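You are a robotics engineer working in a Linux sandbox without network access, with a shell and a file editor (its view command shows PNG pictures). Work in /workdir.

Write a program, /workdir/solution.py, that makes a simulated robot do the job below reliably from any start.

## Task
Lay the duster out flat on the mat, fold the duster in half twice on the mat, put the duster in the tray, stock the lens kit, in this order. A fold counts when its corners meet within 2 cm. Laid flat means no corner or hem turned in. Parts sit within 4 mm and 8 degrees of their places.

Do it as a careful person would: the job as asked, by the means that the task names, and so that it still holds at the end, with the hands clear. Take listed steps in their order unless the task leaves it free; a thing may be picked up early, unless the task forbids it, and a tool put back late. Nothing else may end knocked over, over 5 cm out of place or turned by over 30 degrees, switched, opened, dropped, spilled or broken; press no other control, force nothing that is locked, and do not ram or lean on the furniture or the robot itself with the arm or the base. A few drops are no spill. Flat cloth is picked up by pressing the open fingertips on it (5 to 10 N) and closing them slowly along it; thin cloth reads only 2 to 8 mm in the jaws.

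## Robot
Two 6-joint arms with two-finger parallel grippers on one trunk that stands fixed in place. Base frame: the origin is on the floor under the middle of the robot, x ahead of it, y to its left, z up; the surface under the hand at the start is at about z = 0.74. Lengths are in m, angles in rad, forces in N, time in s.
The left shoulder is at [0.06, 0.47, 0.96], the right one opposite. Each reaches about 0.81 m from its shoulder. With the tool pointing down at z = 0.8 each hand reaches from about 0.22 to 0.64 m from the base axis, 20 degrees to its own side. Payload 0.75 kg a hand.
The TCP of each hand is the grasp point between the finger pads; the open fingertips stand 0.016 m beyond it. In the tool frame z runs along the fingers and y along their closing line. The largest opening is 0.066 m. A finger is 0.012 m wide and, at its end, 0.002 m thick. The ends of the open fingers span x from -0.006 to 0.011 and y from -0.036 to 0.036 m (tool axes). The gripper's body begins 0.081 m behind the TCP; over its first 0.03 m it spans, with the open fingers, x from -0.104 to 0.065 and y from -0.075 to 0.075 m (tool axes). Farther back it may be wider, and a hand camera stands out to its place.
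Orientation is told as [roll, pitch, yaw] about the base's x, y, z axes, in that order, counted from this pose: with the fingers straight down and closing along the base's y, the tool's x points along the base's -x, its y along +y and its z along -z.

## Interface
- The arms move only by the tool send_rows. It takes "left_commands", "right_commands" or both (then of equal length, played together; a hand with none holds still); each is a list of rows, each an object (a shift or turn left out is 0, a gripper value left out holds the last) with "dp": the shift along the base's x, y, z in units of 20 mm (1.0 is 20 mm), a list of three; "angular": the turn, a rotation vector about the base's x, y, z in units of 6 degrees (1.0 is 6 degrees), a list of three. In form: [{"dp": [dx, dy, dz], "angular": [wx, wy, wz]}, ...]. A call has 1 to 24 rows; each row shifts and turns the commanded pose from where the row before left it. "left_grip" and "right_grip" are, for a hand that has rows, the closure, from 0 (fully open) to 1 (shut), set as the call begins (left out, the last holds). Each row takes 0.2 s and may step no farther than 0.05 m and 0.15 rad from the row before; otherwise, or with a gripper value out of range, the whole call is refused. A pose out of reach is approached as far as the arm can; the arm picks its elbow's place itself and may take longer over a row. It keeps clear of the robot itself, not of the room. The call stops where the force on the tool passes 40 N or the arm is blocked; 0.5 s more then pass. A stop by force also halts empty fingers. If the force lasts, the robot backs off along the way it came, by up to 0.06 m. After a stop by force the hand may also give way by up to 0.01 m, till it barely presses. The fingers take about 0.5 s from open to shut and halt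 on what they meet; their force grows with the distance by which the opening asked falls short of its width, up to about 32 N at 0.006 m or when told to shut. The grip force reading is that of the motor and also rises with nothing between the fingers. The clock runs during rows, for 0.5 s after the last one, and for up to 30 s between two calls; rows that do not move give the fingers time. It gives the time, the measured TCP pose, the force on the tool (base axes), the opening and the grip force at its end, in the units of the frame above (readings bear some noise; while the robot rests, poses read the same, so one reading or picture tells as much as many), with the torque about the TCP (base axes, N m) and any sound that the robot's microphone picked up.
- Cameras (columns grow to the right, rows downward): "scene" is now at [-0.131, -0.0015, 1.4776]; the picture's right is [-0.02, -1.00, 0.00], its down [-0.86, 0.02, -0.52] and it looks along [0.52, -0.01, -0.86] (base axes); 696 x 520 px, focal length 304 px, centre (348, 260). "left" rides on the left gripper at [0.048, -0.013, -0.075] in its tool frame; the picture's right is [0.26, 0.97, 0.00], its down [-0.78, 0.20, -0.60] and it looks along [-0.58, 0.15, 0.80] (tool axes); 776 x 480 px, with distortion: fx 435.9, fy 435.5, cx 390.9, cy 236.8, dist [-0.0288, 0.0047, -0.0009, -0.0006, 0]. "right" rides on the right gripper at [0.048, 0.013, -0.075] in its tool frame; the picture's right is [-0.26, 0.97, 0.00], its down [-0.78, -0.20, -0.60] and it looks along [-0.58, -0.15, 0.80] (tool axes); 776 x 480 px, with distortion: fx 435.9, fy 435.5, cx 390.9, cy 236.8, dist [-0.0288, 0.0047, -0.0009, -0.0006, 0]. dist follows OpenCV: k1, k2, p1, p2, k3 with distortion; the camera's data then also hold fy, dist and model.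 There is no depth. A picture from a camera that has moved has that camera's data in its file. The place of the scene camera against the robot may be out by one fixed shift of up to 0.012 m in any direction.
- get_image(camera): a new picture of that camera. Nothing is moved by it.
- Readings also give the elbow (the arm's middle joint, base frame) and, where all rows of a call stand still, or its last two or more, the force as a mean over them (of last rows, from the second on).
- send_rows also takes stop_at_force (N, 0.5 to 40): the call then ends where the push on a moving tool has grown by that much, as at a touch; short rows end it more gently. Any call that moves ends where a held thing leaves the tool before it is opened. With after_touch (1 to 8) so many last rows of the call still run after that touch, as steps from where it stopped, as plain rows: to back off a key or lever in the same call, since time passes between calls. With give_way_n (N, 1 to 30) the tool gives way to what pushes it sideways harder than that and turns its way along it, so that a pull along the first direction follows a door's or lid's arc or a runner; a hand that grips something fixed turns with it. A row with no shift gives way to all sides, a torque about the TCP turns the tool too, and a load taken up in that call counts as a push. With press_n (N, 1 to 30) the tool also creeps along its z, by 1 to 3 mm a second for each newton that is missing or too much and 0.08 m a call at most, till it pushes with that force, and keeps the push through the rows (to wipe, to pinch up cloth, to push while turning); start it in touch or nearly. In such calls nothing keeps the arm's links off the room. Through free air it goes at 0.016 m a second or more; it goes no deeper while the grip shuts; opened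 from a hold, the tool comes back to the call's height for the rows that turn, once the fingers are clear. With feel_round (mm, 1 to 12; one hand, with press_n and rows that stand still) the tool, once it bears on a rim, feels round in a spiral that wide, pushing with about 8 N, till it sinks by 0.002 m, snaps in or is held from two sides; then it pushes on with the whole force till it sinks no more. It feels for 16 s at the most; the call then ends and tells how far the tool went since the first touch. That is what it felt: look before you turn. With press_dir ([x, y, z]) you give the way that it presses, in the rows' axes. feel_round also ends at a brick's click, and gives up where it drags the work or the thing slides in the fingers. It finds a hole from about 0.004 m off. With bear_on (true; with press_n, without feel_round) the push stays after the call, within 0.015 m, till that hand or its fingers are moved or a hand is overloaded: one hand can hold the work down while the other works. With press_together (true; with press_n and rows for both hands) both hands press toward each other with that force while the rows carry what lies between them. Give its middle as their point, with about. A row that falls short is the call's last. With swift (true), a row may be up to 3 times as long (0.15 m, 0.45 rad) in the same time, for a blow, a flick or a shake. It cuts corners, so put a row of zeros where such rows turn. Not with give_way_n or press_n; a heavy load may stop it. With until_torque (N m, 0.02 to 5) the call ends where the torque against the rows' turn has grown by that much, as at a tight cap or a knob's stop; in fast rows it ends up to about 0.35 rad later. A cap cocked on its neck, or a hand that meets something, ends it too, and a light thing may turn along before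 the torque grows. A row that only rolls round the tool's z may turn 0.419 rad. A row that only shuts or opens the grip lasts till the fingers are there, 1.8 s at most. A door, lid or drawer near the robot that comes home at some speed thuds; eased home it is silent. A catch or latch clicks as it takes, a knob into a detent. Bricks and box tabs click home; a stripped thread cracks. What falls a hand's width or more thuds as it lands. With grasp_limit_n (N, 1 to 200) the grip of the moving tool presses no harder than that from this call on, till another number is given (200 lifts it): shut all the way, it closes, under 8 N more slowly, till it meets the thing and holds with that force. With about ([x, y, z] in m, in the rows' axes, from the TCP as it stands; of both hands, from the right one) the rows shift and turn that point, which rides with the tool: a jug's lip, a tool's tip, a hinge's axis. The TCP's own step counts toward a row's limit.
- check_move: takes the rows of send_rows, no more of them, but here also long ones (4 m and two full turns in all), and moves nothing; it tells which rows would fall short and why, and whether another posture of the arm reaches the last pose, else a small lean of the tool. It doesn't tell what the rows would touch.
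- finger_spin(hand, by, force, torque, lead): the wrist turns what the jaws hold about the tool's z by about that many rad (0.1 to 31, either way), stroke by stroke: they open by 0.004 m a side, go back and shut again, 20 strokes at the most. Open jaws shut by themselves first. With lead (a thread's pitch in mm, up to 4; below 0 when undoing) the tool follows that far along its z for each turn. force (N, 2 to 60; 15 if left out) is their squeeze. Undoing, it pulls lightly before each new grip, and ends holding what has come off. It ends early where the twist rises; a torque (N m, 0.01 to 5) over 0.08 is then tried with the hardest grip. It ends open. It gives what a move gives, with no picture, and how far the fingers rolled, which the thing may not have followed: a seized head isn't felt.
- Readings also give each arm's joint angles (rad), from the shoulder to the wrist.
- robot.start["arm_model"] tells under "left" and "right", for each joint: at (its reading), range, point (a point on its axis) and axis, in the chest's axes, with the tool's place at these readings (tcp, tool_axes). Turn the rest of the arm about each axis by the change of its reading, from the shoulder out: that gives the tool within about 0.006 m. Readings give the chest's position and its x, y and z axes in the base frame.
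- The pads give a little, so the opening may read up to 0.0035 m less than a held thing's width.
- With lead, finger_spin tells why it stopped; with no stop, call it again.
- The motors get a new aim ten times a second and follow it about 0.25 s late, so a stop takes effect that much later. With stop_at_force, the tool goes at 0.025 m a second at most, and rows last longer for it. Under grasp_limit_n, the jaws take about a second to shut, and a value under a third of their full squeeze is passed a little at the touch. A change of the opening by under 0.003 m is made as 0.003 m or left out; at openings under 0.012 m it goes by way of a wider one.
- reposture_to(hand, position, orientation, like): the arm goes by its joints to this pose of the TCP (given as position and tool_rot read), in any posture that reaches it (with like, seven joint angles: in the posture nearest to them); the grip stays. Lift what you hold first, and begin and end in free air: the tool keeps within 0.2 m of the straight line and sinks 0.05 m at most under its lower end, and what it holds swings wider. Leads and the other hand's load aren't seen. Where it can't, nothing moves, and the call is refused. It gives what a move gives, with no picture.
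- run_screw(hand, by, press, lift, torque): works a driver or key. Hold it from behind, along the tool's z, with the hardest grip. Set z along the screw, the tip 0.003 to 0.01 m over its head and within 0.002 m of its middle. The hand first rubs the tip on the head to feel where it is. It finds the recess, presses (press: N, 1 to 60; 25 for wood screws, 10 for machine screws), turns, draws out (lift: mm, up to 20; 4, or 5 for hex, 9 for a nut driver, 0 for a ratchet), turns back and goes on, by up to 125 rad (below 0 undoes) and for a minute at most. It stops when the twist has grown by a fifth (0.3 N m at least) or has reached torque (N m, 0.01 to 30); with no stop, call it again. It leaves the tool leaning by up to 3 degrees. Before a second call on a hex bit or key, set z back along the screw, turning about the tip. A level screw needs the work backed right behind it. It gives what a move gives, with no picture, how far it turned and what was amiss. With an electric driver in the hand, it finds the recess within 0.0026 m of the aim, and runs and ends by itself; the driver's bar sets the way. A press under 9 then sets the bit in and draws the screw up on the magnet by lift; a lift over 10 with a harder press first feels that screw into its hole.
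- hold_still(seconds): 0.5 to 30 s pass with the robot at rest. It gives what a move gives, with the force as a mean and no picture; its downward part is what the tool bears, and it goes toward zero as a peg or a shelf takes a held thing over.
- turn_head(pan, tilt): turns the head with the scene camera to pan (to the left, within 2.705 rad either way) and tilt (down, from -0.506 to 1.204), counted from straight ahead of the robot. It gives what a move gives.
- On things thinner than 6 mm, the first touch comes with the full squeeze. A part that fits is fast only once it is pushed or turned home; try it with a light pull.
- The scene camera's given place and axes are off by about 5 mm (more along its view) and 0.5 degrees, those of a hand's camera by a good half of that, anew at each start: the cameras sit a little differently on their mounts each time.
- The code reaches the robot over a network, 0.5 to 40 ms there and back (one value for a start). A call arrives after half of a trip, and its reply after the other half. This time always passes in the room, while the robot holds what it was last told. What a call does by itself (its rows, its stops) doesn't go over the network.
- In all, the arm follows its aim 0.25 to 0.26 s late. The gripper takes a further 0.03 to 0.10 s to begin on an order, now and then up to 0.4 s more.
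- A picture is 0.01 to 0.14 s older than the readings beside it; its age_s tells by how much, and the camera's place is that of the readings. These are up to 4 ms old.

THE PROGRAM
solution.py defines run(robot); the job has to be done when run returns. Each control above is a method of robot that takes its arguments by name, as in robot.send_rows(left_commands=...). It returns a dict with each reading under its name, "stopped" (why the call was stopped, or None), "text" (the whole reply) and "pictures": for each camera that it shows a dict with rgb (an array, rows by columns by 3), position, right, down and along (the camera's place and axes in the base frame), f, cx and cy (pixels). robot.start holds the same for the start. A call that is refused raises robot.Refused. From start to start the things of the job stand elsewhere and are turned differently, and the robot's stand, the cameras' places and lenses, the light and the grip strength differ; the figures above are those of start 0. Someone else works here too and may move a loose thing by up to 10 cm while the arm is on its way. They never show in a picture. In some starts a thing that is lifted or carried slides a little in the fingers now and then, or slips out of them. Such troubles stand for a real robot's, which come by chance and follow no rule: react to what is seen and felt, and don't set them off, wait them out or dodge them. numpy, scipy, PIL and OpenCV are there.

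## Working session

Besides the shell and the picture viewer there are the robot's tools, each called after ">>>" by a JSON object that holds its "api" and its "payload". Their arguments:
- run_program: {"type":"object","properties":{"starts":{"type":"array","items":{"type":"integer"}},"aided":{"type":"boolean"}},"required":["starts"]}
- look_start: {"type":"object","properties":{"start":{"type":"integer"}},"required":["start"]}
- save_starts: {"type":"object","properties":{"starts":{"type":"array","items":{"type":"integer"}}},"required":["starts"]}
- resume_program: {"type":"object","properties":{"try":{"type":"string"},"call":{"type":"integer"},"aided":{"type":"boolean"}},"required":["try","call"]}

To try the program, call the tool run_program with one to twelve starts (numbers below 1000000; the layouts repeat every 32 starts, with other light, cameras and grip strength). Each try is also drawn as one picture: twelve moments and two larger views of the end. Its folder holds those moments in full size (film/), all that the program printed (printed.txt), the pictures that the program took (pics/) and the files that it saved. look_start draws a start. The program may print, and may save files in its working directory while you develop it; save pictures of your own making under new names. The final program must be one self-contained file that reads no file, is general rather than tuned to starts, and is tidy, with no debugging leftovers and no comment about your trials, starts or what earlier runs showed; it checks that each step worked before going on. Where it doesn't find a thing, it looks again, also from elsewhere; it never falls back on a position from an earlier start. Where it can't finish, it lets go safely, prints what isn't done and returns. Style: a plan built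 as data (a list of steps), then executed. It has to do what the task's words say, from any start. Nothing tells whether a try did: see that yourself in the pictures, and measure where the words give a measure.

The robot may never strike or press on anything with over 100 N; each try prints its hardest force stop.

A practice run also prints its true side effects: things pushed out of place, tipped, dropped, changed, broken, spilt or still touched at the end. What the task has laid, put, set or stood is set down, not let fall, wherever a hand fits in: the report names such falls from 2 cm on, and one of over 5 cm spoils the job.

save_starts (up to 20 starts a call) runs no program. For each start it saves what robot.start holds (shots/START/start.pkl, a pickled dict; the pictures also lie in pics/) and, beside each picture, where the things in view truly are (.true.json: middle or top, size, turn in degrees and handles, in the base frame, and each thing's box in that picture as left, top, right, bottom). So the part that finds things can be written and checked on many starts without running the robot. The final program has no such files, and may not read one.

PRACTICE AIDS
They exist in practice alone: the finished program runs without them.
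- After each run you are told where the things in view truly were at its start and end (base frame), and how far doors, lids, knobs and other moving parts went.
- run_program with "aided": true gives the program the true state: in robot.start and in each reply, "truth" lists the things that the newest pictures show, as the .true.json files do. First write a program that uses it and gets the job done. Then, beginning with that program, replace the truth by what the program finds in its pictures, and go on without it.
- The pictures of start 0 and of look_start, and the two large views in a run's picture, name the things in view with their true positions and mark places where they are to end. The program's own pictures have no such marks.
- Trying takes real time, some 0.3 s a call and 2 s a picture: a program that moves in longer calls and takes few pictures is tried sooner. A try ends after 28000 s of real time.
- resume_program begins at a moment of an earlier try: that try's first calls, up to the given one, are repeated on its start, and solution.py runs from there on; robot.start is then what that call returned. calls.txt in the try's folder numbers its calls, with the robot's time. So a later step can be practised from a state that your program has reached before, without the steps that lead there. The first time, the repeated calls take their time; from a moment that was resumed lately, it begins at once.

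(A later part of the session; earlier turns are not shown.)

```bash
cd /workdir && cat src/05_dev.py src/10_geometry.py src/20_pictures.py src/25_fitting.py
```

```text
import time, pickle, traceback
import numpy as np, cv2
_T0=time.time(); _log=open('log.txt','w'); _N=[0]; TRUTH={}; _calls=[0]; MAXCALLS=[150]
def _f(x):
    if isinstance(x,np.ndarray): return np.round(x,3).tolist()
    if isinstance(x,(float,np.floating)): return round(float(x),4)
    if isinstance(x,(list,tuple)): return [_f(y) for y in x]
    if isinstance(x,dict): return {k:_f(y) for k,y in x.items()}
    return x
def log(*a): print(*[_f(x) for x in a],file=_log,flush=True)
def show(rig,hands):
    L=rig.state
    log('  >',_calls[0],L['time'],*[f"{h[0]} {_f(rig.pose(h)[:3])} {rig.pose(h)[3:].round().astype(int).tolist()} F{L[h+'_contact_force']} w{L[h+'_width']}/{L[h+'_grip_force']}" for h in hands],(L['stopped'] or '')[:100],'SHORT '+L['text'][L['text'].find('short by')-90:][:160].replace('\n',' ') if 'short by' in L['text'] else '')
def save(name,rgb,marks=(),text='',scale=1):
    im=cv2.resize(np.ascontiguousarray(rgb),None,fx=scale,fy=scale,interpolation=cv2.INTER_CUBIC)
    for i,m in enumerate(marks):
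        if np.abs(m).max()<1e4: cv2.drawMarker(im,tuple(int(round((v+0.5)*scale)) for v in m),[(255,0,255),(0,255,0),(255,0,0),(0,255,255)][i%4],0,9,1)
    if im.shape[:2]==(480,776): im=np.ascontiguousarray(im[::-1,::-1])
    cv2.putText(im,text,(2,im.shape[0]-6),0,0.5,(255,255,255))
    _N[0]+=1; cv2.imwrite(f'{name}_{_N[0]:03d}.png',im[...,::-1]); log('  pic',f'{name}_{_N[0]:03d}',text,'rt',round(time.time()-_T0))
def dump(name,obj): pickle.dump(obj,open(f'{name}_{_N[0]:03d}.pkl','wb'))
class Spy:
    def __init__(s,r): s._r=r; s.start=r.start; s.Refused=r.Refused; s._t(r.start)
    def _t(s,o):
        for t in o.get('truth') or []: TRUTH[t['name']+('2' if t['name']=='tray' and 'top' in t else '')]=t
    def __getattr__(s,k):
        def f(**kw):
            _calls[0]+=1; assert _calls[0]<MAXCALLS[0],'too many calls'; o=getattr(s._r,k)(**kw); s._t(o); return o
        return f
def dev(fn):
    def run(robot):
        try: fn(Spy(robot))
        except Exception: log(traceback.format_exc()); print('EXC')
    return run
def own(): return np.array(TRUTH['duster']['own_corners']) if 'duster' in TRUTH else np.zeros((0,3))
def off_corner(p):
    c=own()
    if not len(c): return None
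    d=np.linalg.norm(c[:,:len(p)]-p,axis=1); return (int(d.argmin()),round(d.min()*1000))
def hp(rig,h,text=''):
    v=rig.look(h); p,a=rig.tool(h); w=rig.width(h)/2; im=v.rgb.copy()
    for c in own(): cv2.drawMarker(im,tuple(int(x) for x in np.clip(v.project(c),-999,999)),(255,0,0),0,9,1)
    save('h',np.ascontiguousarray(im[::-1,::-1][130:480,160:620]),text=f"{h[0]} {text} w{rig.width(h)*1000:.1f} {off_corner(rig.tips(h))}")
def vp(view,chart,text,marks=()):
    im=chart.rgb.copy(); t=TRUTH.get('duster')
    for i,c in enumerate(own()): cv2.circle(im,tuple(int(round(x)) for x in chart.pixels(view.on_plane(view.project(c)))),2,(255,0,0),-1)
    log('TOP',text,t and (t['own_corners'],t['lies_open'],t['top_z']))
    save('v',im,[chart.pixels(m) for m in marks],f"{text} {t and t['lies_open']}")
def _dots(v,pts,im,col):
    for q in v.project(np.array(pts)): cv2.circle(im,tuple(np.clip(q,-999,1999).round().astype(int).tolist()),1,col,-1)
def kp(v,p,foot,axis,text):
    im=(255*(v.rgb/255.)**0.7).astype(np.uint8); front,side,d,h=[a[0] for a in facing(v,foot[None],axis[None])]
    z,r,sl,_=p.slices(0.004).T; g=np.arccos(np.clip((r+sl*(h-z))/d,-1,1))
    pts=[foot+zz*axis+rr*(np.cos(a)*front+np.sin(a)*side) for sg in (1,-1) for zz,rr,a in zip(z,r,sg*g)]
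    pts+=[foot+zz*axis+rr*(np.cos(a)*front+np.sin(a)*side) for zz,rr in [(0,p.radius)]+[(b[0],b[2]) for b in p.bands] for a in np.linspace(-1.1,1.1,7)]
    _dots(v,pts,im,(0,255,0)); save('k',im,text=text); log('KP',p.name,text)
def kr(v,rack,text):
    im=v.rgb.copy(); _dots(v,placed(rack_edges(0),rack)[0],im,(255,0,255)); save('k',im,text=text); log('KR',rack,text)
def true_gap(p):
    if p.name not in TRUTH or 'tray' not in TRUTH: return None
    tr=TRUTH['tray']; yaw=tr['yaw']+90; r0=np.r_[np.array(tr['centre'][:2])+0.108*towards(yaw),RACK_TOP,yaw]; t=TRUTH[p.name]
    return ((hole_of(p,r0)-np.r_[t['centre'][:2],t['foot_top_z'][0]])*1000).round(),t['tilt']
def sv(rig,t=''): save('s',rig.look('scene').rgb[120:400,200:580],scale=1.5,text=t)
def spread_of():
    c=own()
    if not len(c): return None
    return (np.linalg.norm(c[:,None,:2]-c[:,:2],axis=2).max()*1000).round(), ((c-[*c[0,:2],TABLE])*1000).round().astype(int).tolist()
def gaps():
    c=own()
    if not len(c): return None
    d=np.linalg.norm(c[:,None,:2]-c[:,:2],axis=2); return (np.sort(d,axis=1)[:,1:].max(0)*1000).round().tolist(), TRUTH['duster']['lies_open'], TRUTH['duster']['top_z']
def sv2(rig,t=''): save('s',rig.look('scene').rgb[0:360,170:530],text=t)
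"""Spread the duster, fold it twice, lay it in the tray and stock the lens kit.

Lengths are in metres, angles in degrees, places in the base frame.  A hand's
pose is (x, y, z, yaw, lean_x, lean_y): the jaws close at right angles to the
heading yaw, and the fingers lean from straight down towards (lean_x, lean_y).
"""
from dataclasses import dataclass
from functools import partial
from itertools import permutations

import cv2
import numpy as np
from numpy.linalg import norm
from scipy.ndimage import gaussian_filter1d, minimum_filter1d
from scipy.optimize import least_squares
from scipy.spatial.transform import Rotation

HANDS = ("left", "right")
SIDE_OF = {"left": 1, "right": -1}
SHOULDER = {"left": np.array([0.06, 0.47, 0.96]), "right": np.array([0.06, -0.47, 0.96])}
UPPER_ARM, FOREARM, WRIST_TO_TCP = 0.3059, 0.3, 0.2
FINGERTIP, FULL_OPENING = 0.016, 0.066
PARKED = {"left": (0.25, 0.45, 1.05, -10, 10, 0), "right": (0.25, -0.33, 1.05, 30, 9, 5)}
POSE_SCALE = np.array([1, 1, 1, 0.002, 0.002, 0.002])
UP = np.array([0.0, 0.0, 1.0])
FINGERS_DOWN = np.diag([-1.0, 1.0, -1.0])

TABLE = 0.741
MAT_HALF = np.array([0.19, 0.20])
SIDE = 0.316


class Failed(Exception):
    """A step could not be done."""


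# ---------------------------------------------------------------- geometry

def unit(v):
    return np.asarray(v, float) / norm(v)


def heading(v):
    return np.degrees(np.arctan2(v[1], v[0]))


def towards(angle):
    return np.array([np.cos(np.radians(angle)), np.sin(np.radians(angle))])


def wrap(angle):
    return (angle + 180) % 360 - 180


def at(p, z):
    return np.array([p[0], p[1], z], float)


def bearing(hand, p):
    return heading((p[0] - SHOULDER[hand][0], p[1] - SHOULDER[hand][1]))


def turn(rotvec):
    return Rotation.from_rotvec(rotvec).as_matrix()


def turn_between(a, b):
    return Rotation.from_matrix(b @ a.T).as_rotvec()


def leaning(lean_x, lean_y):
    return turn(np.radians([lean_y, -lean_x, 0]))


def tool_axes(yaw, lean_x, lean_y):
    return leaning(lean_x, lean_y) @ turn(UP * np.radians(yaw)) @ FINGERS_DOWN


def lowest_edge(axes):
    """Where the fingertips first meet the table, from the TCP."""
    return axes @ [np.interp(-axes[2, 0], [-0.15, 0.15], [-0.003, 0.0075]), 0, FINGERTIP]


def tips_at(p, z, yaw, tilt=0, lean=None):
    """The pose with the fingertips over p at height z, tilted towards the heading lean (or yaw)."""
    wrist = np.r_[yaw, tilt * towards(yaw if lean is None else lean)]
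    return np.r_[at(p, z) - lowest_edge(tool_axes(*wrist)), wrist]


def posture(hand, p, axes):
    """Joint angles (rad) for a pose, and the tool's twist per radian of each joint."""
    shoulder, along = SHOULDER[hand], axes[:, 2]
    wrist = p - WRIST_TO_TCP * along
    span = wrist - shoulder
    length = np.clip(norm(span), 0.05, UPPER_ARM + FOREARM - 1e-4)
    outward = unit(at(span, 0))
    sideways = np.cross(UP, outward)
    lean = np.arctan2(span @ outward, span[2]) - np.arccos(
        (UPPER_ARM ** 2 + length ** 2 - FOREARM ** 2) / (2 * UPPER_ARM * length))
    bend = np.arccos((length ** 2 - UPPER_ARM ** 2 - FOREARM ** 2) / (2 * UPPER_ARM * FOREARM))
    elbow = shoulder + UPPER_ARM * (outward * np.sin(lean) + UP * np.cos(lean))
    forearm = outward * np.sin(lean + bend) + UP * np.cos(lean + bend)
    hinge = unit(np.cross(forearm, along) + 1e-9)
    angles = np.array([
        np.arctan2(span[1], span[0]), lean, bend,
        np.arctan2(sideways @ along, np.cross(sideways, forearm) @ along),
        np.arccos(np.clip(forearm @ along, -1, 1)),
        np.arctan2(np.cross(hinge, axes[:, 1]) @ along, hinge @ axes[:, 1])])
    about = np.array([UP, sideways, sideways, forearm, hinge, along])
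    levers = p - np.array([shoulder, shoulder, elbow, wrist, wrist, wrist])
    return angles, np.c_[about, np.cross(about, levers)].T


def reachable(hand, pose, least_bend=0.4):
    """Whether a pose keeps clear of joint limits, full stretch and a straight wrist."""
    angles, _ = posture(hand, np.asarray(pose[:3], float), tool_axes(*pose[3:]))
    roll = 2.7 if pose[2] > 0.9 else 1.5
    return bool(np.all(angles > [-1.7, -1.5, least_bend, -roll, 0.22, -2.85])
                and np.all(angles < [1.7, 1.37, 2.45, roll, 2.05, 2.85]))


def leant(pose, lean):
    """The pose with that much more lean, turned about the fingertips."""
    wrist = pose[3:] + np.r_[0, lean]
    return np.r_[pose[:3] + FINGERTIP * (tool_axes(*pose[3:]) - tool_axes(*wrist))[:, 2], wrist]


def within_reach(hand, pose):
    """The pose with the least added lean at which it is reachable; high up, with room to spare."""
    outward = towards(bearing(hand, pose))
    for least_bend in (np.interp(pose[2], [0.83, 0.95], [0.4, 0.75]), 0.55, 0.4, 0.25):
        for extra in sorted(range(-40, 82, 2), key=abs):
            if reachable(hand, leant(pose, extra * outward), least_bend):
                return leant(pose, extra * outward)
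    return pose


# ---------------------------------------------------------------- pictures

@dataclass
class View:
    """A picture with its camera; the columns of axes are right, down and along."""
    rgb: np.ndarray
    position: np.ndarray
    axes: np.ndarray
    lens: np.ndarray
    distortion: np.ndarray

    @classmethod
    def of(cls, picture):
        lens = [[picture["f"], 0, picture["cx"] - 0.5],
                [0, picture.get("fy", picture["f"]), picture["cy"] - 0.5], [0, 0, 1]]
        return cls(np.ascontiguousarray(picture["rgb"]), np.array(picture["position"], float),
                   np.column_stack([picture["right"], picture["down"], picture["along"]]),
                   np.array(lens, float), np.array(picture.get("dist", np.zeros(5)), float))

    def moved(self, twist, pivot):
        rotation = turn(twist[:3])
        return View(self.rgb, pivot + twist[3:] + rotation @ (self.position - pivot),
                    rotation @ self.axes, self.lens, self.distortion)

    def in_frame(self, origin, axes):
        return View(self.rgb, (self.position - origin) @ axes, axes.T @ self.axes, self.lens, self.distortion)

    def project(self, points):
        local = (np.asarray(points, float) - self.position) @ self.axes
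        depth = np.maximum(local[..., 2], 1e-4)
        x, y = local[..., 0] / depth, local[..., 1] / depth
        k1, k2, p1, p2, k3 = self.distortion
        r2 = np.minimum(x * x + y * y, 3)
        gain = 1 + r2 * (k1 + r2 * (k2 + r2 * k3))
        x, y = (x * gain + 2 * p1 * x * y + p2 * (r2 + 2 * x * x),
                y * gain + 2 * p2 * x * y + p1 * (r2 + 2 * y * y))
        return np.stack([x, y], -1) * self.lens.diagonal()[:2] + self.lens[:2, 2]

    def rays(self, pixels):
        pixels = np.asarray(pixels, float)
        flat = cv2.undistortPoints(pixels.reshape(-1, 1, 2), self.lens, self.distortion)
        return flat.reshape(pixels.shape) @ self.axes[:, :2].T + self.axes[:, 2]

    def on_plane(self, pixels, z=TABLE):
        rays = self.rays(pixels)
        return self.position + rays * (z - self.position[2]) / rays[..., 2:]

    def from_above(self, centre, half, cell, z=TABLE):
        """The plane at height z round centre, as a map with +x up and +y to the left."""
        steps = half - (np.arange(round(2 * half / cell)) + 0.5) * cell
        grid = np.stack(np.broadcast_arrays(centre[0] + steps[:, None], centre[1] + steps, z), -1)
        pixels = np.clip(self.project(grid), -1e4, 1e4).astype(np.float32)
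        return Map(cv2.remap(self.rgb, pixels[..., 0], pixels[..., 1], cv2.INTER_CUBIC),
                   np.asarray(centre[:2]) + half - cell / 2, cell)


@dataclass
class Map:
    rgb: np.ndarray
    origin: np.ndarray
    cell: float

    def places(self, pixels):
        return self.origin - np.asarray(pixels)[..., ::-1] * self.cell

    def pixels(self, places):
        return ((self.origin - np.asarray(places)[..., :2]) / self.cell)[..., ::-1]


def channels(rgb):
    return cv2.split(cv2.GaussianBlur(rgb, (0, 0), 0.8).astype(np.float32) + 1)


def grown(mask, size):
    return cv2.dilate(mask.astype(np.uint8), np.ones((size, size))) > 0


def opened(mask, size):
    return cv2.morphologyEx(mask.astype(np.uint8), cv2.MORPH_OPEN, np.ones((size, size))) > 0


def largest(mask):
    count, labels, stats, _ = cv2.connectedComponentsWithStats(mask.astype(np.uint8))
    return labels == 1 + np.argmax(stats[1:, 4]) if count > 1 else mask


def pixels_of(mask):
    return np.argwhere(mask)[:, ::-1].astype(float)


def sample(mask, pixels):
    """The mask's values at these pixels; False outside the picture."""
    columns, rows = np.moveaxis(np.clip(np.round(pixels), -1, mask.shape[::-1]).astype(int) + 1, -1, 0)
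    return np.pad(mask, 1)[rows, columns]


def duster_mask(rgb):
    r, g, b = channels(rgb)
    return (r - b > 0.30 * r) & (r > g) & (g > 0.62 * r) & (g - b > 0.2 * r) & (r > 50)


def yellower_than_walls(rgb):
    """The duster against the room, whose walls take on the camera's colour cast."""
    r, g, b = channels(rgb)
    yellow = (g - b) / (g + b + 20)
    warm = (r > 0.98 * g) & (g > 0.62 * r)
    return warm & (yellow > np.percentile(yellow[warm & (g > 45)], 35) + 0.12)


@dataclass
class Tip:
    """A convex corner of the cloth's outline."""
    point: np.ndarray
    outward: np.ndarray
    angle: float


def outline_of(chart, mask, spacing=0.002):
    """The mask's outer border as evenly spaced places."""
    contours, _ = cv2.findContours(mask.astype(np.uint8), cv2.RETR_EXTERNAL, cv2.CHAIN_APPROX_NONE)
    border = chart.places(max(contours, key=len)[:, 0])
    border = gaussian_filter1d(border, 1.5, axis=0, mode="wrap")
    border = np.vstack([border, border[:1]])
    along = np.r_[0, np.cumsum(norm(np.diff(border, axis=0), axis=1))]
    even = np.arange(0, along[-1], spacing)
    return np.column_stack([np.interp(even, along, coordinate) for coordinate in border.T])


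def tips_of(outline, arm=13, bluntest=140):
    """The corners of an outline, each measured between the points arm steps before and after it."""
    before, after = np.roll(outline, arm, 0) - outline, np.roll(outline, -arm, 0) - outline
    sense = np.sign(cv2.contourArea(outline.astype(np.float32), oriented=True))
    angles = sense * (heading(before.T) - heading(after.T)) % 360
    sharpest = minimum_filter1d(angles, arm + 1, mode="wrap")
    return [Tip(outline[i], -unit(unit(before[i]) + unit(after[i])), angles[i])
            for i in np.flatnonzero((angles == sharpest) & (angles < bluntest))]


def mat_mask(rgb):
    r, g, b = channels(rgb)
    return largest(opened((b > 1.08 * g) & (b > 1.3 * r) & (b > 50), 3))


def mat_border(rgb):
    """Pixels where the mat meets the bare table."""
    r, g, b = channels(rgb)
    mat = mat_mask(rgb)
    bare = opened((g > 1.03 * b) & (g > 0.97 * r) & (g > 60), 5)
    border = mat & grown(~mat, 3) & grown(bare, 9) & ~grown(duster_mask(rgb), 17)
    pixels = pixels_of(border)
    return pixels[::max(1, len(pixels) // 150)]


def off_border(view, pixels, mat):
    """How far, in pixels, seen points are from the mat's outline."""
    points = view.on_plane(pixels)
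    gap = np.max(np.abs(points[:, :2] - mat) - MAT_HALF, axis=1)
    sight = points - view.position
    return gap * view.lens[0, 0] * -sight[:, 2] / np.sum(sight ** 2, axis=1)


# ---------------------------------------------------------------- fitting shapes to pictures

def log_colours(view, blur=0.8):
    return np.log(cv2.GaussianBlur(view.rgb.astype(np.float32), (0, 0), blur) + 12)


def read_at(picture, view, points):
    """The picture's values where it shows these points; not a number outside it."""
    pixels = np.clip(view.project(points), -1e4, 1e4).astype(np.float32).reshape(len(points), -1, 2)
    values = cv2.remap(picture, pixels[..., 0], pixels[..., 1], cv2.INTER_LINEAR, borderValue=[np.nan] * 4)
    return values.reshape(points.shape[:-1] + picture.shape[2:])


def grid_round(centre, half, step):
    lines = [middle + np.arange(-reach, reach + pace / 2, pace) for middle, reach, pace in zip(centre, half, step)]
    return np.stack(np.meshgrid(*lines), -1).reshape(-1, len(centre))


def fit(score, guess, spread, blurs):
    """The values near a guess that score best, and their score.

    Ever closer swarms of values are tried; score also takes the width of the edges that it is to look for.
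    """
    random = np.random.default_rng(0)
    middle, scatter = np.zeros(len(guess)), np.eye(len(guess))
    for blur in np.geomspace(*blurs, 14):
        tries = random.multivariate_normal(middle, scatter, 300)
        scores = score(guess + tries * spread, blur) - 0.004 * np.sum(tries ** 2, axis=1)
        best = tries[np.argsort(-scores)[:40]]
        scatter = 0.3 * scatter + 0.7 * (best - middle).T @ (best - middle) / len(best)
        middle = best.mean(0)
    found = guess + middle * spread
    return found, score(found[None], blurs[1])[0]


FINGER_EDGES = [((0.0146, 0.045, -0.0135), (0.0075, 0.0353, 0.0165), (1, 0, 0.6)),
                ((0.0075, 0.0333, 0.0165), (-0.0023, 0.0333, 0.0165), (0, -1, 0)),
                ((-0.0023, 0.0333, 0.0165), (-0.0076, 0.0333, -0.0135), (0, -1, 0))]


def camera_offset(views):
    """How far a hand's camera sits from its given place, by the open fingers in views in the tool's frame."""
    light = np.max([log_colours(view).mean(2) for view in views], axis=0)
    points = np.vstack([np.linspace(start, end, 13)[1:-1] for start, end, _ in FINGER_EDGES])
    outward = np.repeat([way for _, _, way in FINGER_EDGES], 11, axis=0)
    points, outward = (np.vstack([one, one * [1, -1, 1]]) for one in (points, outward))

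    def score(offsets, blur):
        outside, inside = (read_at(light, views[0], points - offsets[:, None] + way * blur * outward) for way in (1, -1))
        return np.nan_to_num((outside - inside) / (np.abs(outside - inside) + 0.3)).mean(1)

    return fit(score, np.zeros(3), np.full(3, 0.004), (0.003, 0.0003))[0]
```

```bash
cd /workdir && python3 dev/m.py 070_5 8 240 v,s && cat dev/l.sh dev/r.sh
```

```text
(1920, 1200)
#!/bin/bash
# l.sh RUN_START [max lines] [width] : log without picture lines, capped
grep -v '  pic' /workdir/runs/${1/_/_start}/log.txt | cut -c1-${3:-230} | head -${2:-70}
#!/bin/bash
# r.sh RUN : one-line history per start
cd /workdir/runs; for d in $(ls -d $1_start* | sort -t t -k3 -n); do echo -n "${d#*start}: "; python3 - $d <<'PY'
import sys,re
out=[]
for l in open(sys.argv[1]+'/log.txt'):
    l=l.strip()
    if l.startswith('ROUND'): out.append({'[]':'-',"['left']":'L',"['right']":'R'}.get(l[l.index('['):l.index(']')+1],'B'))
    elif re.match(r'pic s_\d+ D=',l) and out and out[-1]=='B': out[-1]+=re.search(r'A=0\.(\d+)',l).group(1)
    elif l.startswith('DRAW') and out[-1]!='d': out.append('d')
    elif l.startswith(('DONE','FAILED')):
        m=re.match(r'(\w+) (.*?) ([\d.]+) (\d+) (.*)',l); out.append(f"\n     {m[1]} {m[2].split()[0]}..{m[2].split()[-1]} t{float(m[3]):.0f} c{m[4]} {m[5]}")
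    elif l.startswith(('TROUBLE','AssertionError')) or 'Error' in l: out.append('<'+l[:150]+'>')
print(' '.join(out))
PY
done
```

View /workdir/pics/a.png

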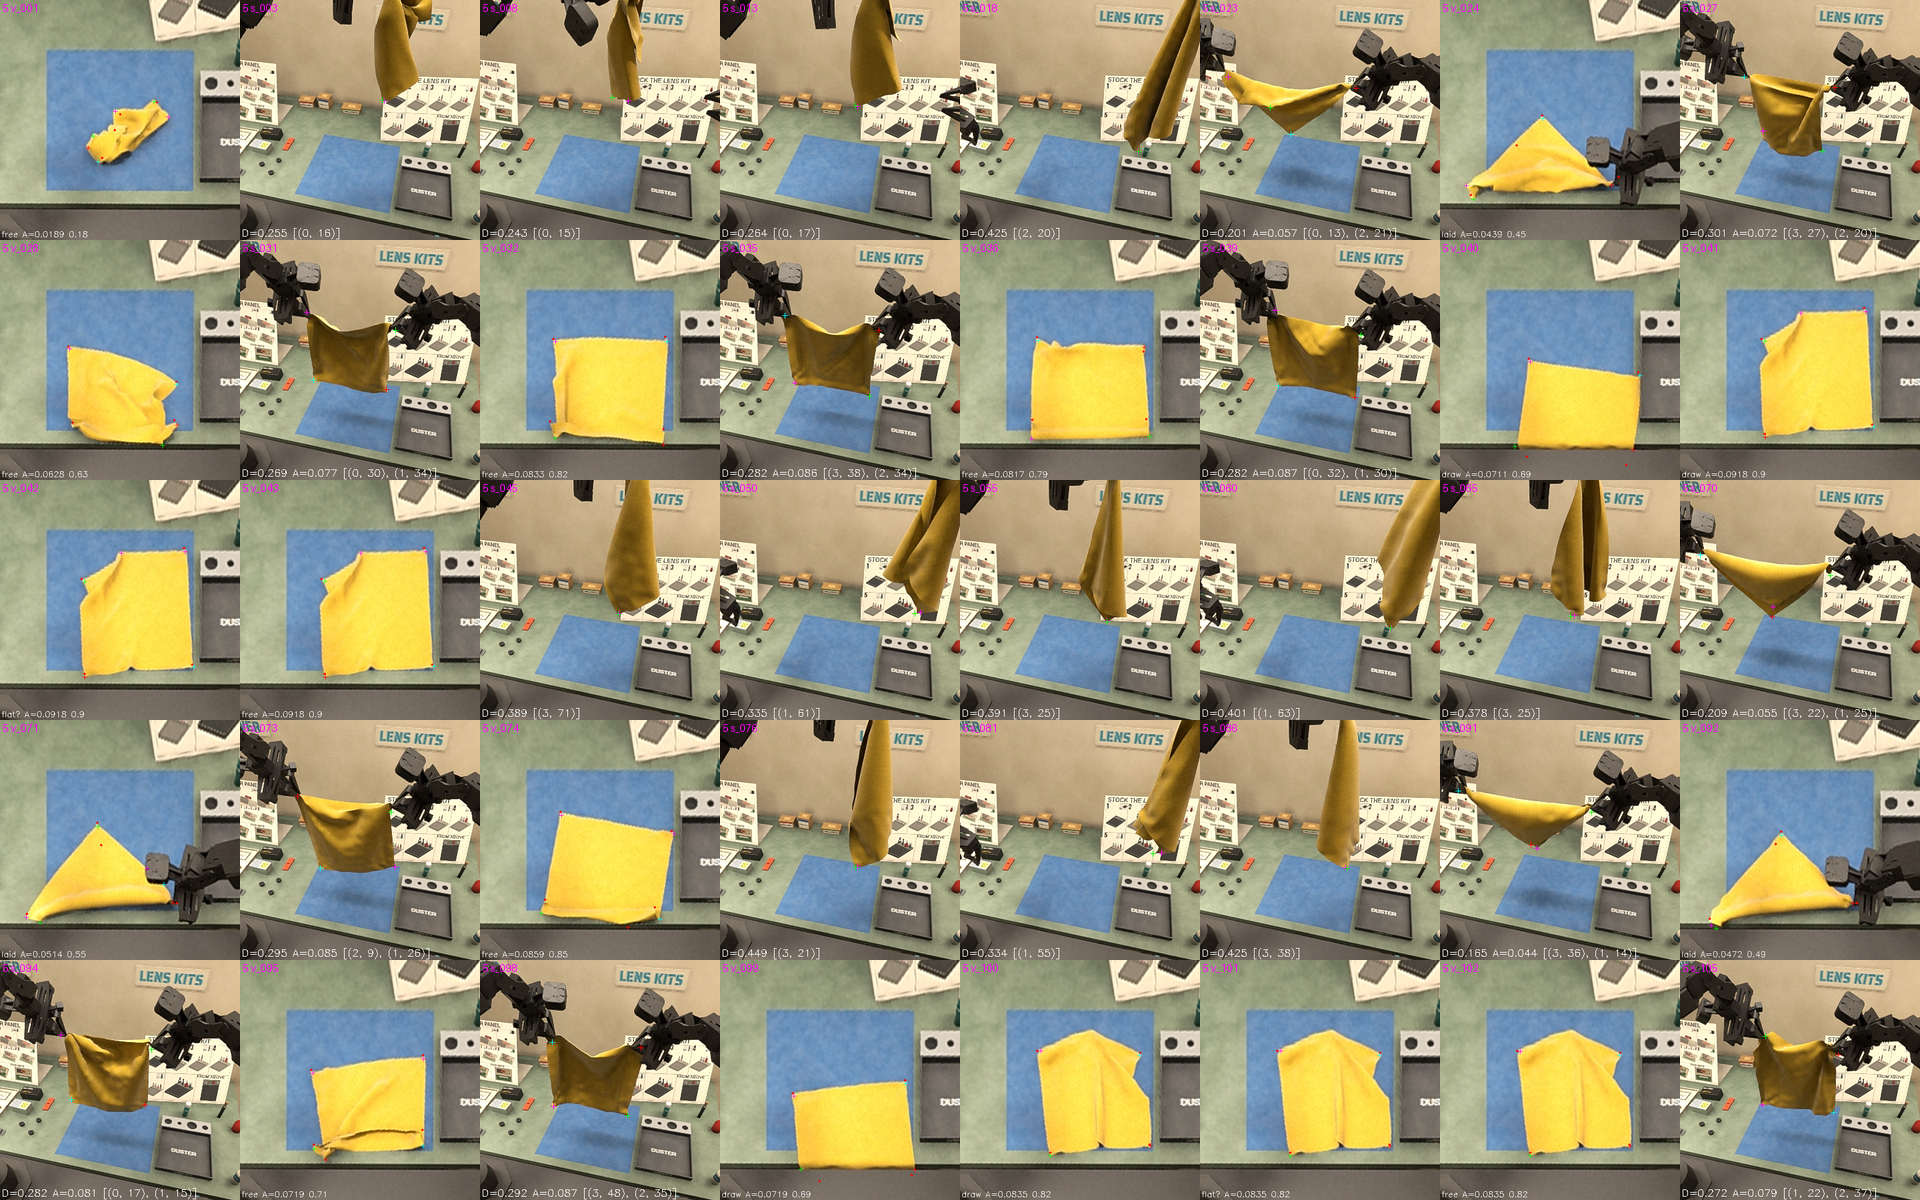

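```bash
cd /workdir && dev/l.sh 070_5 900 210 | grep -v '^  >' | grep -v '^level' | head -90
```

```text
OFFSETS [[2.819, 1.873, -1.706], [-0.835, -1.793, 2.485]]
calibrated [0.459, 0.188] [[[-0.07, 0.05, 0.52], [-21.5, -1.6, 5.7]], ['left', [-0.17, -0.04, -0.01, 0.18, 0.97, -1.97], [4.4, 3.2, -1.8]], ['right', [0.03, -0.14, 0.31, -0.5, 1.4, -3.05], [0.3, -3.5, 2.4]]] rm
CAL [0.4594, 0.1877] {'scene': [-0.0012, 0.0009, 0.0091, -0.0215, -0.0016, 0.0057, -0.0, -0.0, 0.0], 'left': [-0.003, -0.0007, -0.0001, 0.0032, 0.0169, -0.0343, 0.0044, 0.0032, -0.0018], 'right': [0.0006, -0.00
STEP lay the duster out flat 16.2 15
ROUND 16.2 15 [] 0
TOP free A=0.0189 [[[0.355, 0.236, 0.741], [0.423, 0.199, 0.752], [0.508, 0.087, 0.741], [0.47, 0.186, 0.748]], 0.18, 0.794]
PINCH left 0.05 [-87.0323, 0] 0.0029 [0, 15]
ROUND 36.1 30 ['left'] 0
TIP scene [8.342, 9.693, 0.683] hand [6.788, 0.849, -2.781] 0.0676 1.8407
AIR right 0.0 17.5 [2, 16] [0.014, 0.007, 0.0] 0.2255
TIP scene [1.315, 48.783, 11.065] hand [-0.143, 40.991, 7.9] 2.3014 3.1092
AIR right 0.0 16.2 [2, 26] [0.006, 0.021, -0.014] 0.231
TIP scene [6.661, 6.191, -1.475] hand [4.218, -7.64, -6.842] 0.38 3.6622
AIR right 0.0014 22.4 [2, 22] [0.004, -0.014, -0.017] 0.2099
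ROUND 93.5 81 ['right'] 0
TIP scene [4.767, -5.271, -2.381] hand [1.88, 11.013, -8.36] 0.7372 4.693
AIR left 0.0014 18.9 [0, 10] [-0.009, -0.003, -0.0] 0.3866
ROUND 115.2 97 ['left', 'right'] 0
HANG [0.418, 0.248, 1.175] [[0.004, 0.195, -0.011], [0.013, 0.076, -0.108], [-0.008, -0.208, 0.01], [-0.005, 0.006, -0.199]] 0.3824 [[0.0014, 18.7], [0.0014, 21.8]]
LAY 0.3946 0.2011 0.0377 0.5504
TOP laid A=0.0439 [[[0.253, 0.432, 0.742], [0.386, 0.305, 0.746], [0.273, 0.026, 0.79], [0.472, 0.237, 0.741]], 0.45, 0.795]
NEXT [[40.3498, [0.464, 0.236], 0.2774, 107.703, [3, 8]]]
PINCH left 0.05 [-1.3198, 0] 0.0 [3, 48]
PINCH left 0.058 [-1.3198, 0] 0.0023 [3, 25]
ROUND 172.7 136 ['left', 'right'] 0
HANG [0.419, 0.182, 1.174] [[0.062, 0.132, -0.252], [0.008, -0.124, -0.254], [-0.005, -0.139, 0.01], [0.019, 0.144, -0.003]] 0.2527 [[0.0023, 4.5], [0.0014, 21.9]]
LAY 0.264 0.3012 0.0327 0.5544
ROUND 187.9 144 [] 0
TOP free A=0.0628 [[[0.49, 0.327, 0.748], [0.399, 0.032, 0.741], [0.294, 0.038, 0.741], [0.285, 0.316, 0.746]], 0.63, 0.772]
HEMS [[41.8065, [[0, 1], [1, 6]], [True, True]]]
PINCH left 0.05 [-108.5272, 15] 0.0023 [0, 31]
PINCH right 0.05 [71.4728, 18] 0.002 [1, 32]
ROUND 218.6 166 ['left', 'right'] 1
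HANG [0.42, 0.174, 1.178] [[0.018, 0.141, 0.008], [0.026, -0.132, -0.019], [0.026, -0.129, -0.266], [-0.006, 0.155, -0.249]] 0.2376 [[0.0023, 22.1], [0.002, 21.6]]
LAY 0.2554 0.2686 0.0327 0.5544
ROUND 232.1 174 [] 1
TOP free A=0.0833 [[[0.279, 0.317, 0.761], [0.267, 0.013, 0.746], [0.513, 0.008, 0.753], [0.513, 0.314, 0.745]], 0.82, 0.761]
HEMS [[29.3483, [[3, 4], [2, 4]], [True, True]]]
PINCH left 0.05 [-90.0222, 15] 0.0022 [3, 39]
PINCH right 0.05 [79.9778, 36] 0.0018 [2, 34]
ROUND 257.9 192 ['left', 'right'] 2
HANG [0.421, 0.171, 1.178] [[-0.003, 0.158, -0.269], [-0.003, -0.145, -0.273], [0.022, -0.139, -0.016], [0.017, 0.152, -0.002]] 0.2353 [[0.0022, 3.8], [0.0018, 22.1]]
LAY 0.25 0.2817 0.0327 0.5544
ROUND 271.4 200 [] 2
TOP free A=0.0817 [[[0.513, 0.302, 0.751], [0.483, 0.013, 0.741], [0.29, 0.006, 0.753], [0.289, 0.315, 0.751]], 0.79, 0.768]
HEMS [[31.4987, [[0, 1], [1, 12]], [True, True]]]
PINCH left 0.05 [-93.5686, 15] 0.0018 [0, 39]
PINCH right 0.05 [86.4314, 39] 0.0021 [1, 28]
ROUND 294.4 218 ['left', 'right'] 3
HANG [0.42, 0.162, 1.177] [[0.022, 0.127, 0.017], [-0.002, -0.137, -0.014], [-0.015, -0.156, -0.259], [-0.011, 0.15, -0.268]] 0.2173 [[0.0018, 22.1], [0.0021, 21.9]]
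LAY 0.2309 0.2817 0.0277 0.6277
OVER [[0.236, 0.281, 0.763], [0.211, -0.002, 0.779], [0.417, -0.027, 0.757], [0.459, 0.272, 0.747]]
TOP draw A=0.0711 [[[0.233, 0.31, 0.651], [0.224, 0.004, 0.612], [0.414, -0.027, 0.757], [0.458, 0.272, 0.748]], 0.69, 0.757]
DRAW [0.434, 0.121] [0.159, 0.037]
TOP draw A=0.0918 [[[0.256, 0.284, 0.742], [0.28, -0.011, 0.745], [0.593, 0.011, 0.75], [0.513, 0.292, 0.746]], 0.9, 0.769]
DRAW [0.589, 0.146] [0.004, 0.012]
TOP flat? A=0.0918 [[[0.256, 0.284, 0.742], [0.28, -0.011, 0.745], [0.593, 0.011, 0.75], [0.513, 0.292, 0.746]], 0.9, 0.769]
SHEET flat? [[0.584, 0.3], [0.594, 0.005], [0.275, -0.013], [0.247, 0.289]] [0.295, 0.319, 0.303, 0.336] [0.068, 0.003, 0.0, 0.004] 0.0503 [[3, 71], [2, 6], [1, 5], [0, 10]]
ROUND 335.4 243 [] 3
TOP free A=0.0918 [[[0.256, 0.284, 0.742], [0.28, -0.011, 0.745], [0.593, 0.011, 0.75], [0.513, 0.292, 0.746]], 0.9, 0.769]
HEMS []
PINCH left 0.05 [-105.9083, 0] 0.0016 [3, 68]
ROUND 356.1 258 ['left'] 3
TIP scene [-3.128, 10.303, -41.333] hand [1.453, 31.936, -30.915] 21.078 0.3846
AIR right 0.0016 22.2 [1, 63] [-0.002, 0.016, -0.061] 0.2875
ROUND 383.4 277 ['right'] 0
TIP scene [1.829, 13.396, -10.283] hand [4.757, -0.5, -4.507] 0.0978 4.3817
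AIR left 0.0016 21.7 [3, 27] [0.006, 0.016, -0.021] 0.3457
ROUND 413.4 297 ['left'] 0
TIP scene [0.508, -0.153, -54.675] hand [6.385, 31.52, -36.825] 23.5987 0.417
AIR right 0.0016 22.3 [1, 74] [-0.002, -0.021, -0.071] 0.3214
ROUND 443.0 318 ['right'] 0
TIP scene [4.496, 0.908, -6.036] hand [4.736, -0.281, -5.615] 0.9646 0.5419
AIR left 0.0017 21.9 [3, 25] [0.004, 0.008, -0.023] 0.3169
ROUND 473.0 339 ['left'] 0
TIP scene [7.647, 21.977, 5.309] hand [4.586, 5.499, -1.581] 0.2957 3.6066
AIR right 0.0017 21.8 [1, 25] [0.007, 0.017, -0.017] 0.3884
ROUND 494.0 355 ['left', 'right'] 0
HANG [0.419, 0.248, 1.173] [[0.006, -0.002, -0.173], [0.01, -0.193, -0.022], [0.012, 0.008, -0.228], [-0.002, 0.216, -0.001]] 0.3883 [[0.0016, 21.8], [0.0016, 22.2]]
LAY 0.3964 0.2088 0.0377 0.5582
TOP laid A=0.0514 [[[0.445, 0.24, 0.741], [0.28, 0.031, 0.752], [0.502, 0.249, 0.746], [0.256, 0.444, 0.741]], 0.55, 0.787]
NEXT [[27.2634, [0.497, 0.249], 0.3049, 101.4194, [2, 5]]]
PINCH left 0.05 [3.5371, 0] 0.0078 [2, 14]
ROUND 530.5 381 ['left', 'right'] 0
HANG [0.419, 0.193, 1.178] [[0.028, -0.18, -0.248], [0.016, -0.139, -0.021], [-0.005, 0.143, 0.005], [0.01, 0.123, -0.304]] 0.2776 [[0.0077, 16.3], [0.0017, 21.2]]
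LAY 0.2865 0.2947 0.0327 0.5544
ROUND 545.6 389 [] 0
TOP free A=0.0859 [[[0.478, -0.01, 0.749], [0.273, 0.037, 0.742], [0.283, 0.33, 0.762], [0.536, 0.296, 0.741]], 0.85, 0.776]
HEMS [[58.597, [[3, 8], [2, 32]], [True, False]]]
PINCH left 0.05 [37.0449, 0] 0.0016 [3, 22]
```

```bash
cd /workdir && python3 dev/m.py 070_0,070_1 10 196 v,s && cp pics/a.png pics/b.png && python3 dev/m.py 070_3,070_6 10 196 v,s && sed -n '/^def lay_over_edge/,$p' /tmp/src_bak_b/50_spread.py
```

```text
(1960, 1960)
(1960, 1764)
def lay_over_edge(rig, mat, width, depth):
    """Trail the hanging cloth out till its held hem is past the table's edge, where it unfurls when let go."""
    edge = mat[0] - MAT_HALF[0] - 0.025
    lay(rig, HANDS, mat[1] - 0.16, width, depth, edge + 0.40,
        [(edge + 0.03, TABLE + 0.08, 10), (edge - 0.04, TABLE + 0.06, 20, 180), (edge - 0.04, TABLE + 0.016, 30, 180)])
    rig.stay(HANDS, grip=dict.fromkeys(HANDS, 0.03))
    rig.shift({hand: np.array([0.04, 0, 0.08]) for hand in HANDS})


def far_corners(outline):
    """The left and right end of the far hem, or None."""
    middle = outline.mean(0)
    options = []
    for left, right in permutations(tips_of(outline, bluntest=145), 2):
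        hem = left.point - right.point
        ahead = towards(heading(hem) - 90)
        if 0.22 < norm(hem) < 0.34 and ahead[0] > 0.75 and (left.point - middle) @ ahead > 0.03:
            options.append((abs(norm(hem) - SIDE) * 1000 + 0.5 * (abs(left.angle - 90) + abs(right.angle - 90))
                            + 500 * np.max((outline - left.point) @ ahead), left, right))
    return min(options, key=lambda option: option[0])[1:] if options else None


def far_hem_holds(corners):
    """Holds at both ends of the far hem, in pleats that run along it."""
    along = unit(corners[0].point - corners[1].point)
    ahead = towards(heading(along) - 90)
    return {hand: Hold(Tip(tip.point, unit(ahead + SIDE_OF[hand] * along), 90), heading(along),
                       -0.005 * ahead - 0.02 * SIDE_OF[hand] * along) for hand, tip in zip(HANDS, corners)}


def lies_square(mat, outline, corners):
    """Whether the cloth has its full width from the far hem to the table's edge."""
    hem = corners[0].point - corners[1].point
    on_table = outline[outline[:, 0] > mat[0] - MAT_HALF[0] - 0.015]
    box = cv2.minAreaRect(on_table.astype(np.float32))[1]
    log("SQUARE", norm(hem), area_of(on_table) / np.prod(box), box)  #D
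    return norm(hem) > SIDE - 0.025 and area_of(on_table) > 0.92 * np.prod(box) and min(box) > 0.17


def draw_onto_mat(rig, mat):
    """Pull the duster onto the mat by its far corners."""
    for _ in range(10):
        rig.park()
        corners = far_corners(duster_outline(rig, mat, "draw"))
        if corners is None:
            return
        strokes = {}
        for hand, tip in zip(HANDS, corners):
            goal = mat + [SIDE - MAT_HALF[0] + 0.004, -0.034 + SIDE_OF[hand] * (SIDE / 2 - 0.003)]
            strokes[hand] = (tip.point - [0.009, 0.009 * SIDE_OF[hand]], goal - tip.point)
        if max(norm(shift) for _, shift in strokes.values()) < 0.01:
            return
        start, shift = strokes["right"]
        share = next((share for share in np.arange(1, 0.25, -0.05) if stroke_wrist("right", start, share * shift)), 0)
        log("DRAW", strokes, share)  #D
        if share * norm(shift) > 0.02:
            drag(rig, {hand: (start, share * shift) for hand, (start, shift) in strokes.items()})
        else:
            (_, ahead), (start, shift) = sorted(strokes.values(), key=lambda stroke: norm(stroke[1]))
            drag(rig, {"left": (start, shift * min(1, 1 - (norm(ahead) - 0.02) / norm(shift)))})


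@dataclass
class Sheet:
    """The four-sided figure that an outline follows; corners run far left, far right, near right, near left."""
    corners: np.ndarray
    gaps: np.ndarray
    waviness: float

    @classmethod
    def of(cls, outline):
        box = cv2.boxPoints(cv2.minAreaRect(outline.astype(np.float32))).astype(float)
        box = box[np.argsort(-wrap(heading((box - box.mean(0)).T) + 90))]
        corners = np.roll(box, -np.argmax(box @ [1, 1]), 0)
        for tolerance in (0.015, 0.005):
            lines = []
            for start, end in zip(corners, np.roll(corners, -1, 0)):
                along = unit(end - start)
                s, d = ((outline - start) @ np.c_[along, along[::-1] * [-1, 1]]).T
                near = (np.abs(d) < tolerance) & (s > 0.012) & (s < norm(end - start) - 0.012)
                slope, offset = np.polyfit(s[near], d[near], 1) if near.sum() > 15 else (0, 0)
                normal = along[::-1] * [-1, 1] - slope * along
                lines.append(np.r_[normal, normal @ start + offset])
            lines = np.array(lines)
            corners = np.array([np.linalg.solve(lines[[i - 1, i], :2], lines[[i - 1, i], 2]) for i in range(4)])
        return cls(corners, np.array([norm(outline - corner, axis=1).min() for corner in corners]),
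                   np.abs(outline @ lines[:, :2].T - lines[:, 2]).min(1).max())

    @property
    def sides(self):
        return norm(np.roll(self.corners, -1, 0) - self.corners, axis=1)


def sheet_seen(rig, mat, note=""):
    rig.park()
    sheet = Sheet.of(duster_outline(rig, mat, note))
    log("SHEET", note, sheet.corners, sheet.sides, sheet.gaps, sheet.waviness, [off_corner(c) for c in sheet.corners])  #D
    return sheet


def has_shape(sheet, mat, width, depth, leeway):
    """Whether the sheet is a plain rectangle of that size on the mat."""
    return (np.all(np.abs(sheet.sides - [width, depth] * 2) < leeway) and max(sheet.gaps.max(), sheet.waviness) < 0.016
            and np.all(np.abs(sheet.corners - mat) < MAT_HALF + 0.015))


def lies_flat(rig, mat):
    return has_shape(sheet_seen(rig, mat, "flat?"), mat, SIDE, SIDE, 0.014)


def spread(rig, mat):
    """Pass the duster from corner to corner till it hangs open, trail it out, and draw it onto the mat."""
    corner_tried = drawn = False
    for _ in range(45):
        hands = hands_holding(rig)
        log("ROUND", rig.state["time"], _calls[0], hands, corner_tried)  #D
        rig.park([hand for hand in HANDS if hand not in hands])
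        if hands == ["left"]:
            hand_over(rig, mat)
            corner_tried = False
        elif hands:
            width, depth, area = hang(rig, mat, hands)
            if hands_holding(rig) != hands:
                continue
            if len(hands) == 2 and area > 0.078:
                lay_over_edge(rig, mat, width, depth)
                drawn = False
            elif len(hands) == 2 and (corner_tried or width < 0.2):
                let_go(rig, ["right"])
            else:
                take_next_corner(rig, mat, hands, width, depth)
                corner_tried = len(hands) == 2
        else:
            outline = duster_outline(rig, mat, "free")
            corners = far_corners(outline) if area_of(outline) > 0.042 else None
            if corners and not drawn and lies_square(mat, outline, corners):
                draw_onto_mat(rig, mat)
                drawn = True
                if lies_flat(rig, mat):
                    return
            elif corners and all(hold.wrist(hand) for hand, hold in far_hem_holds(corners).items()):
                pinch(rig, far_hem_holds(corners))
            else:
                take_an_end(rig, mat, outline)
    raise Failed("the duster would not lie flat")
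```

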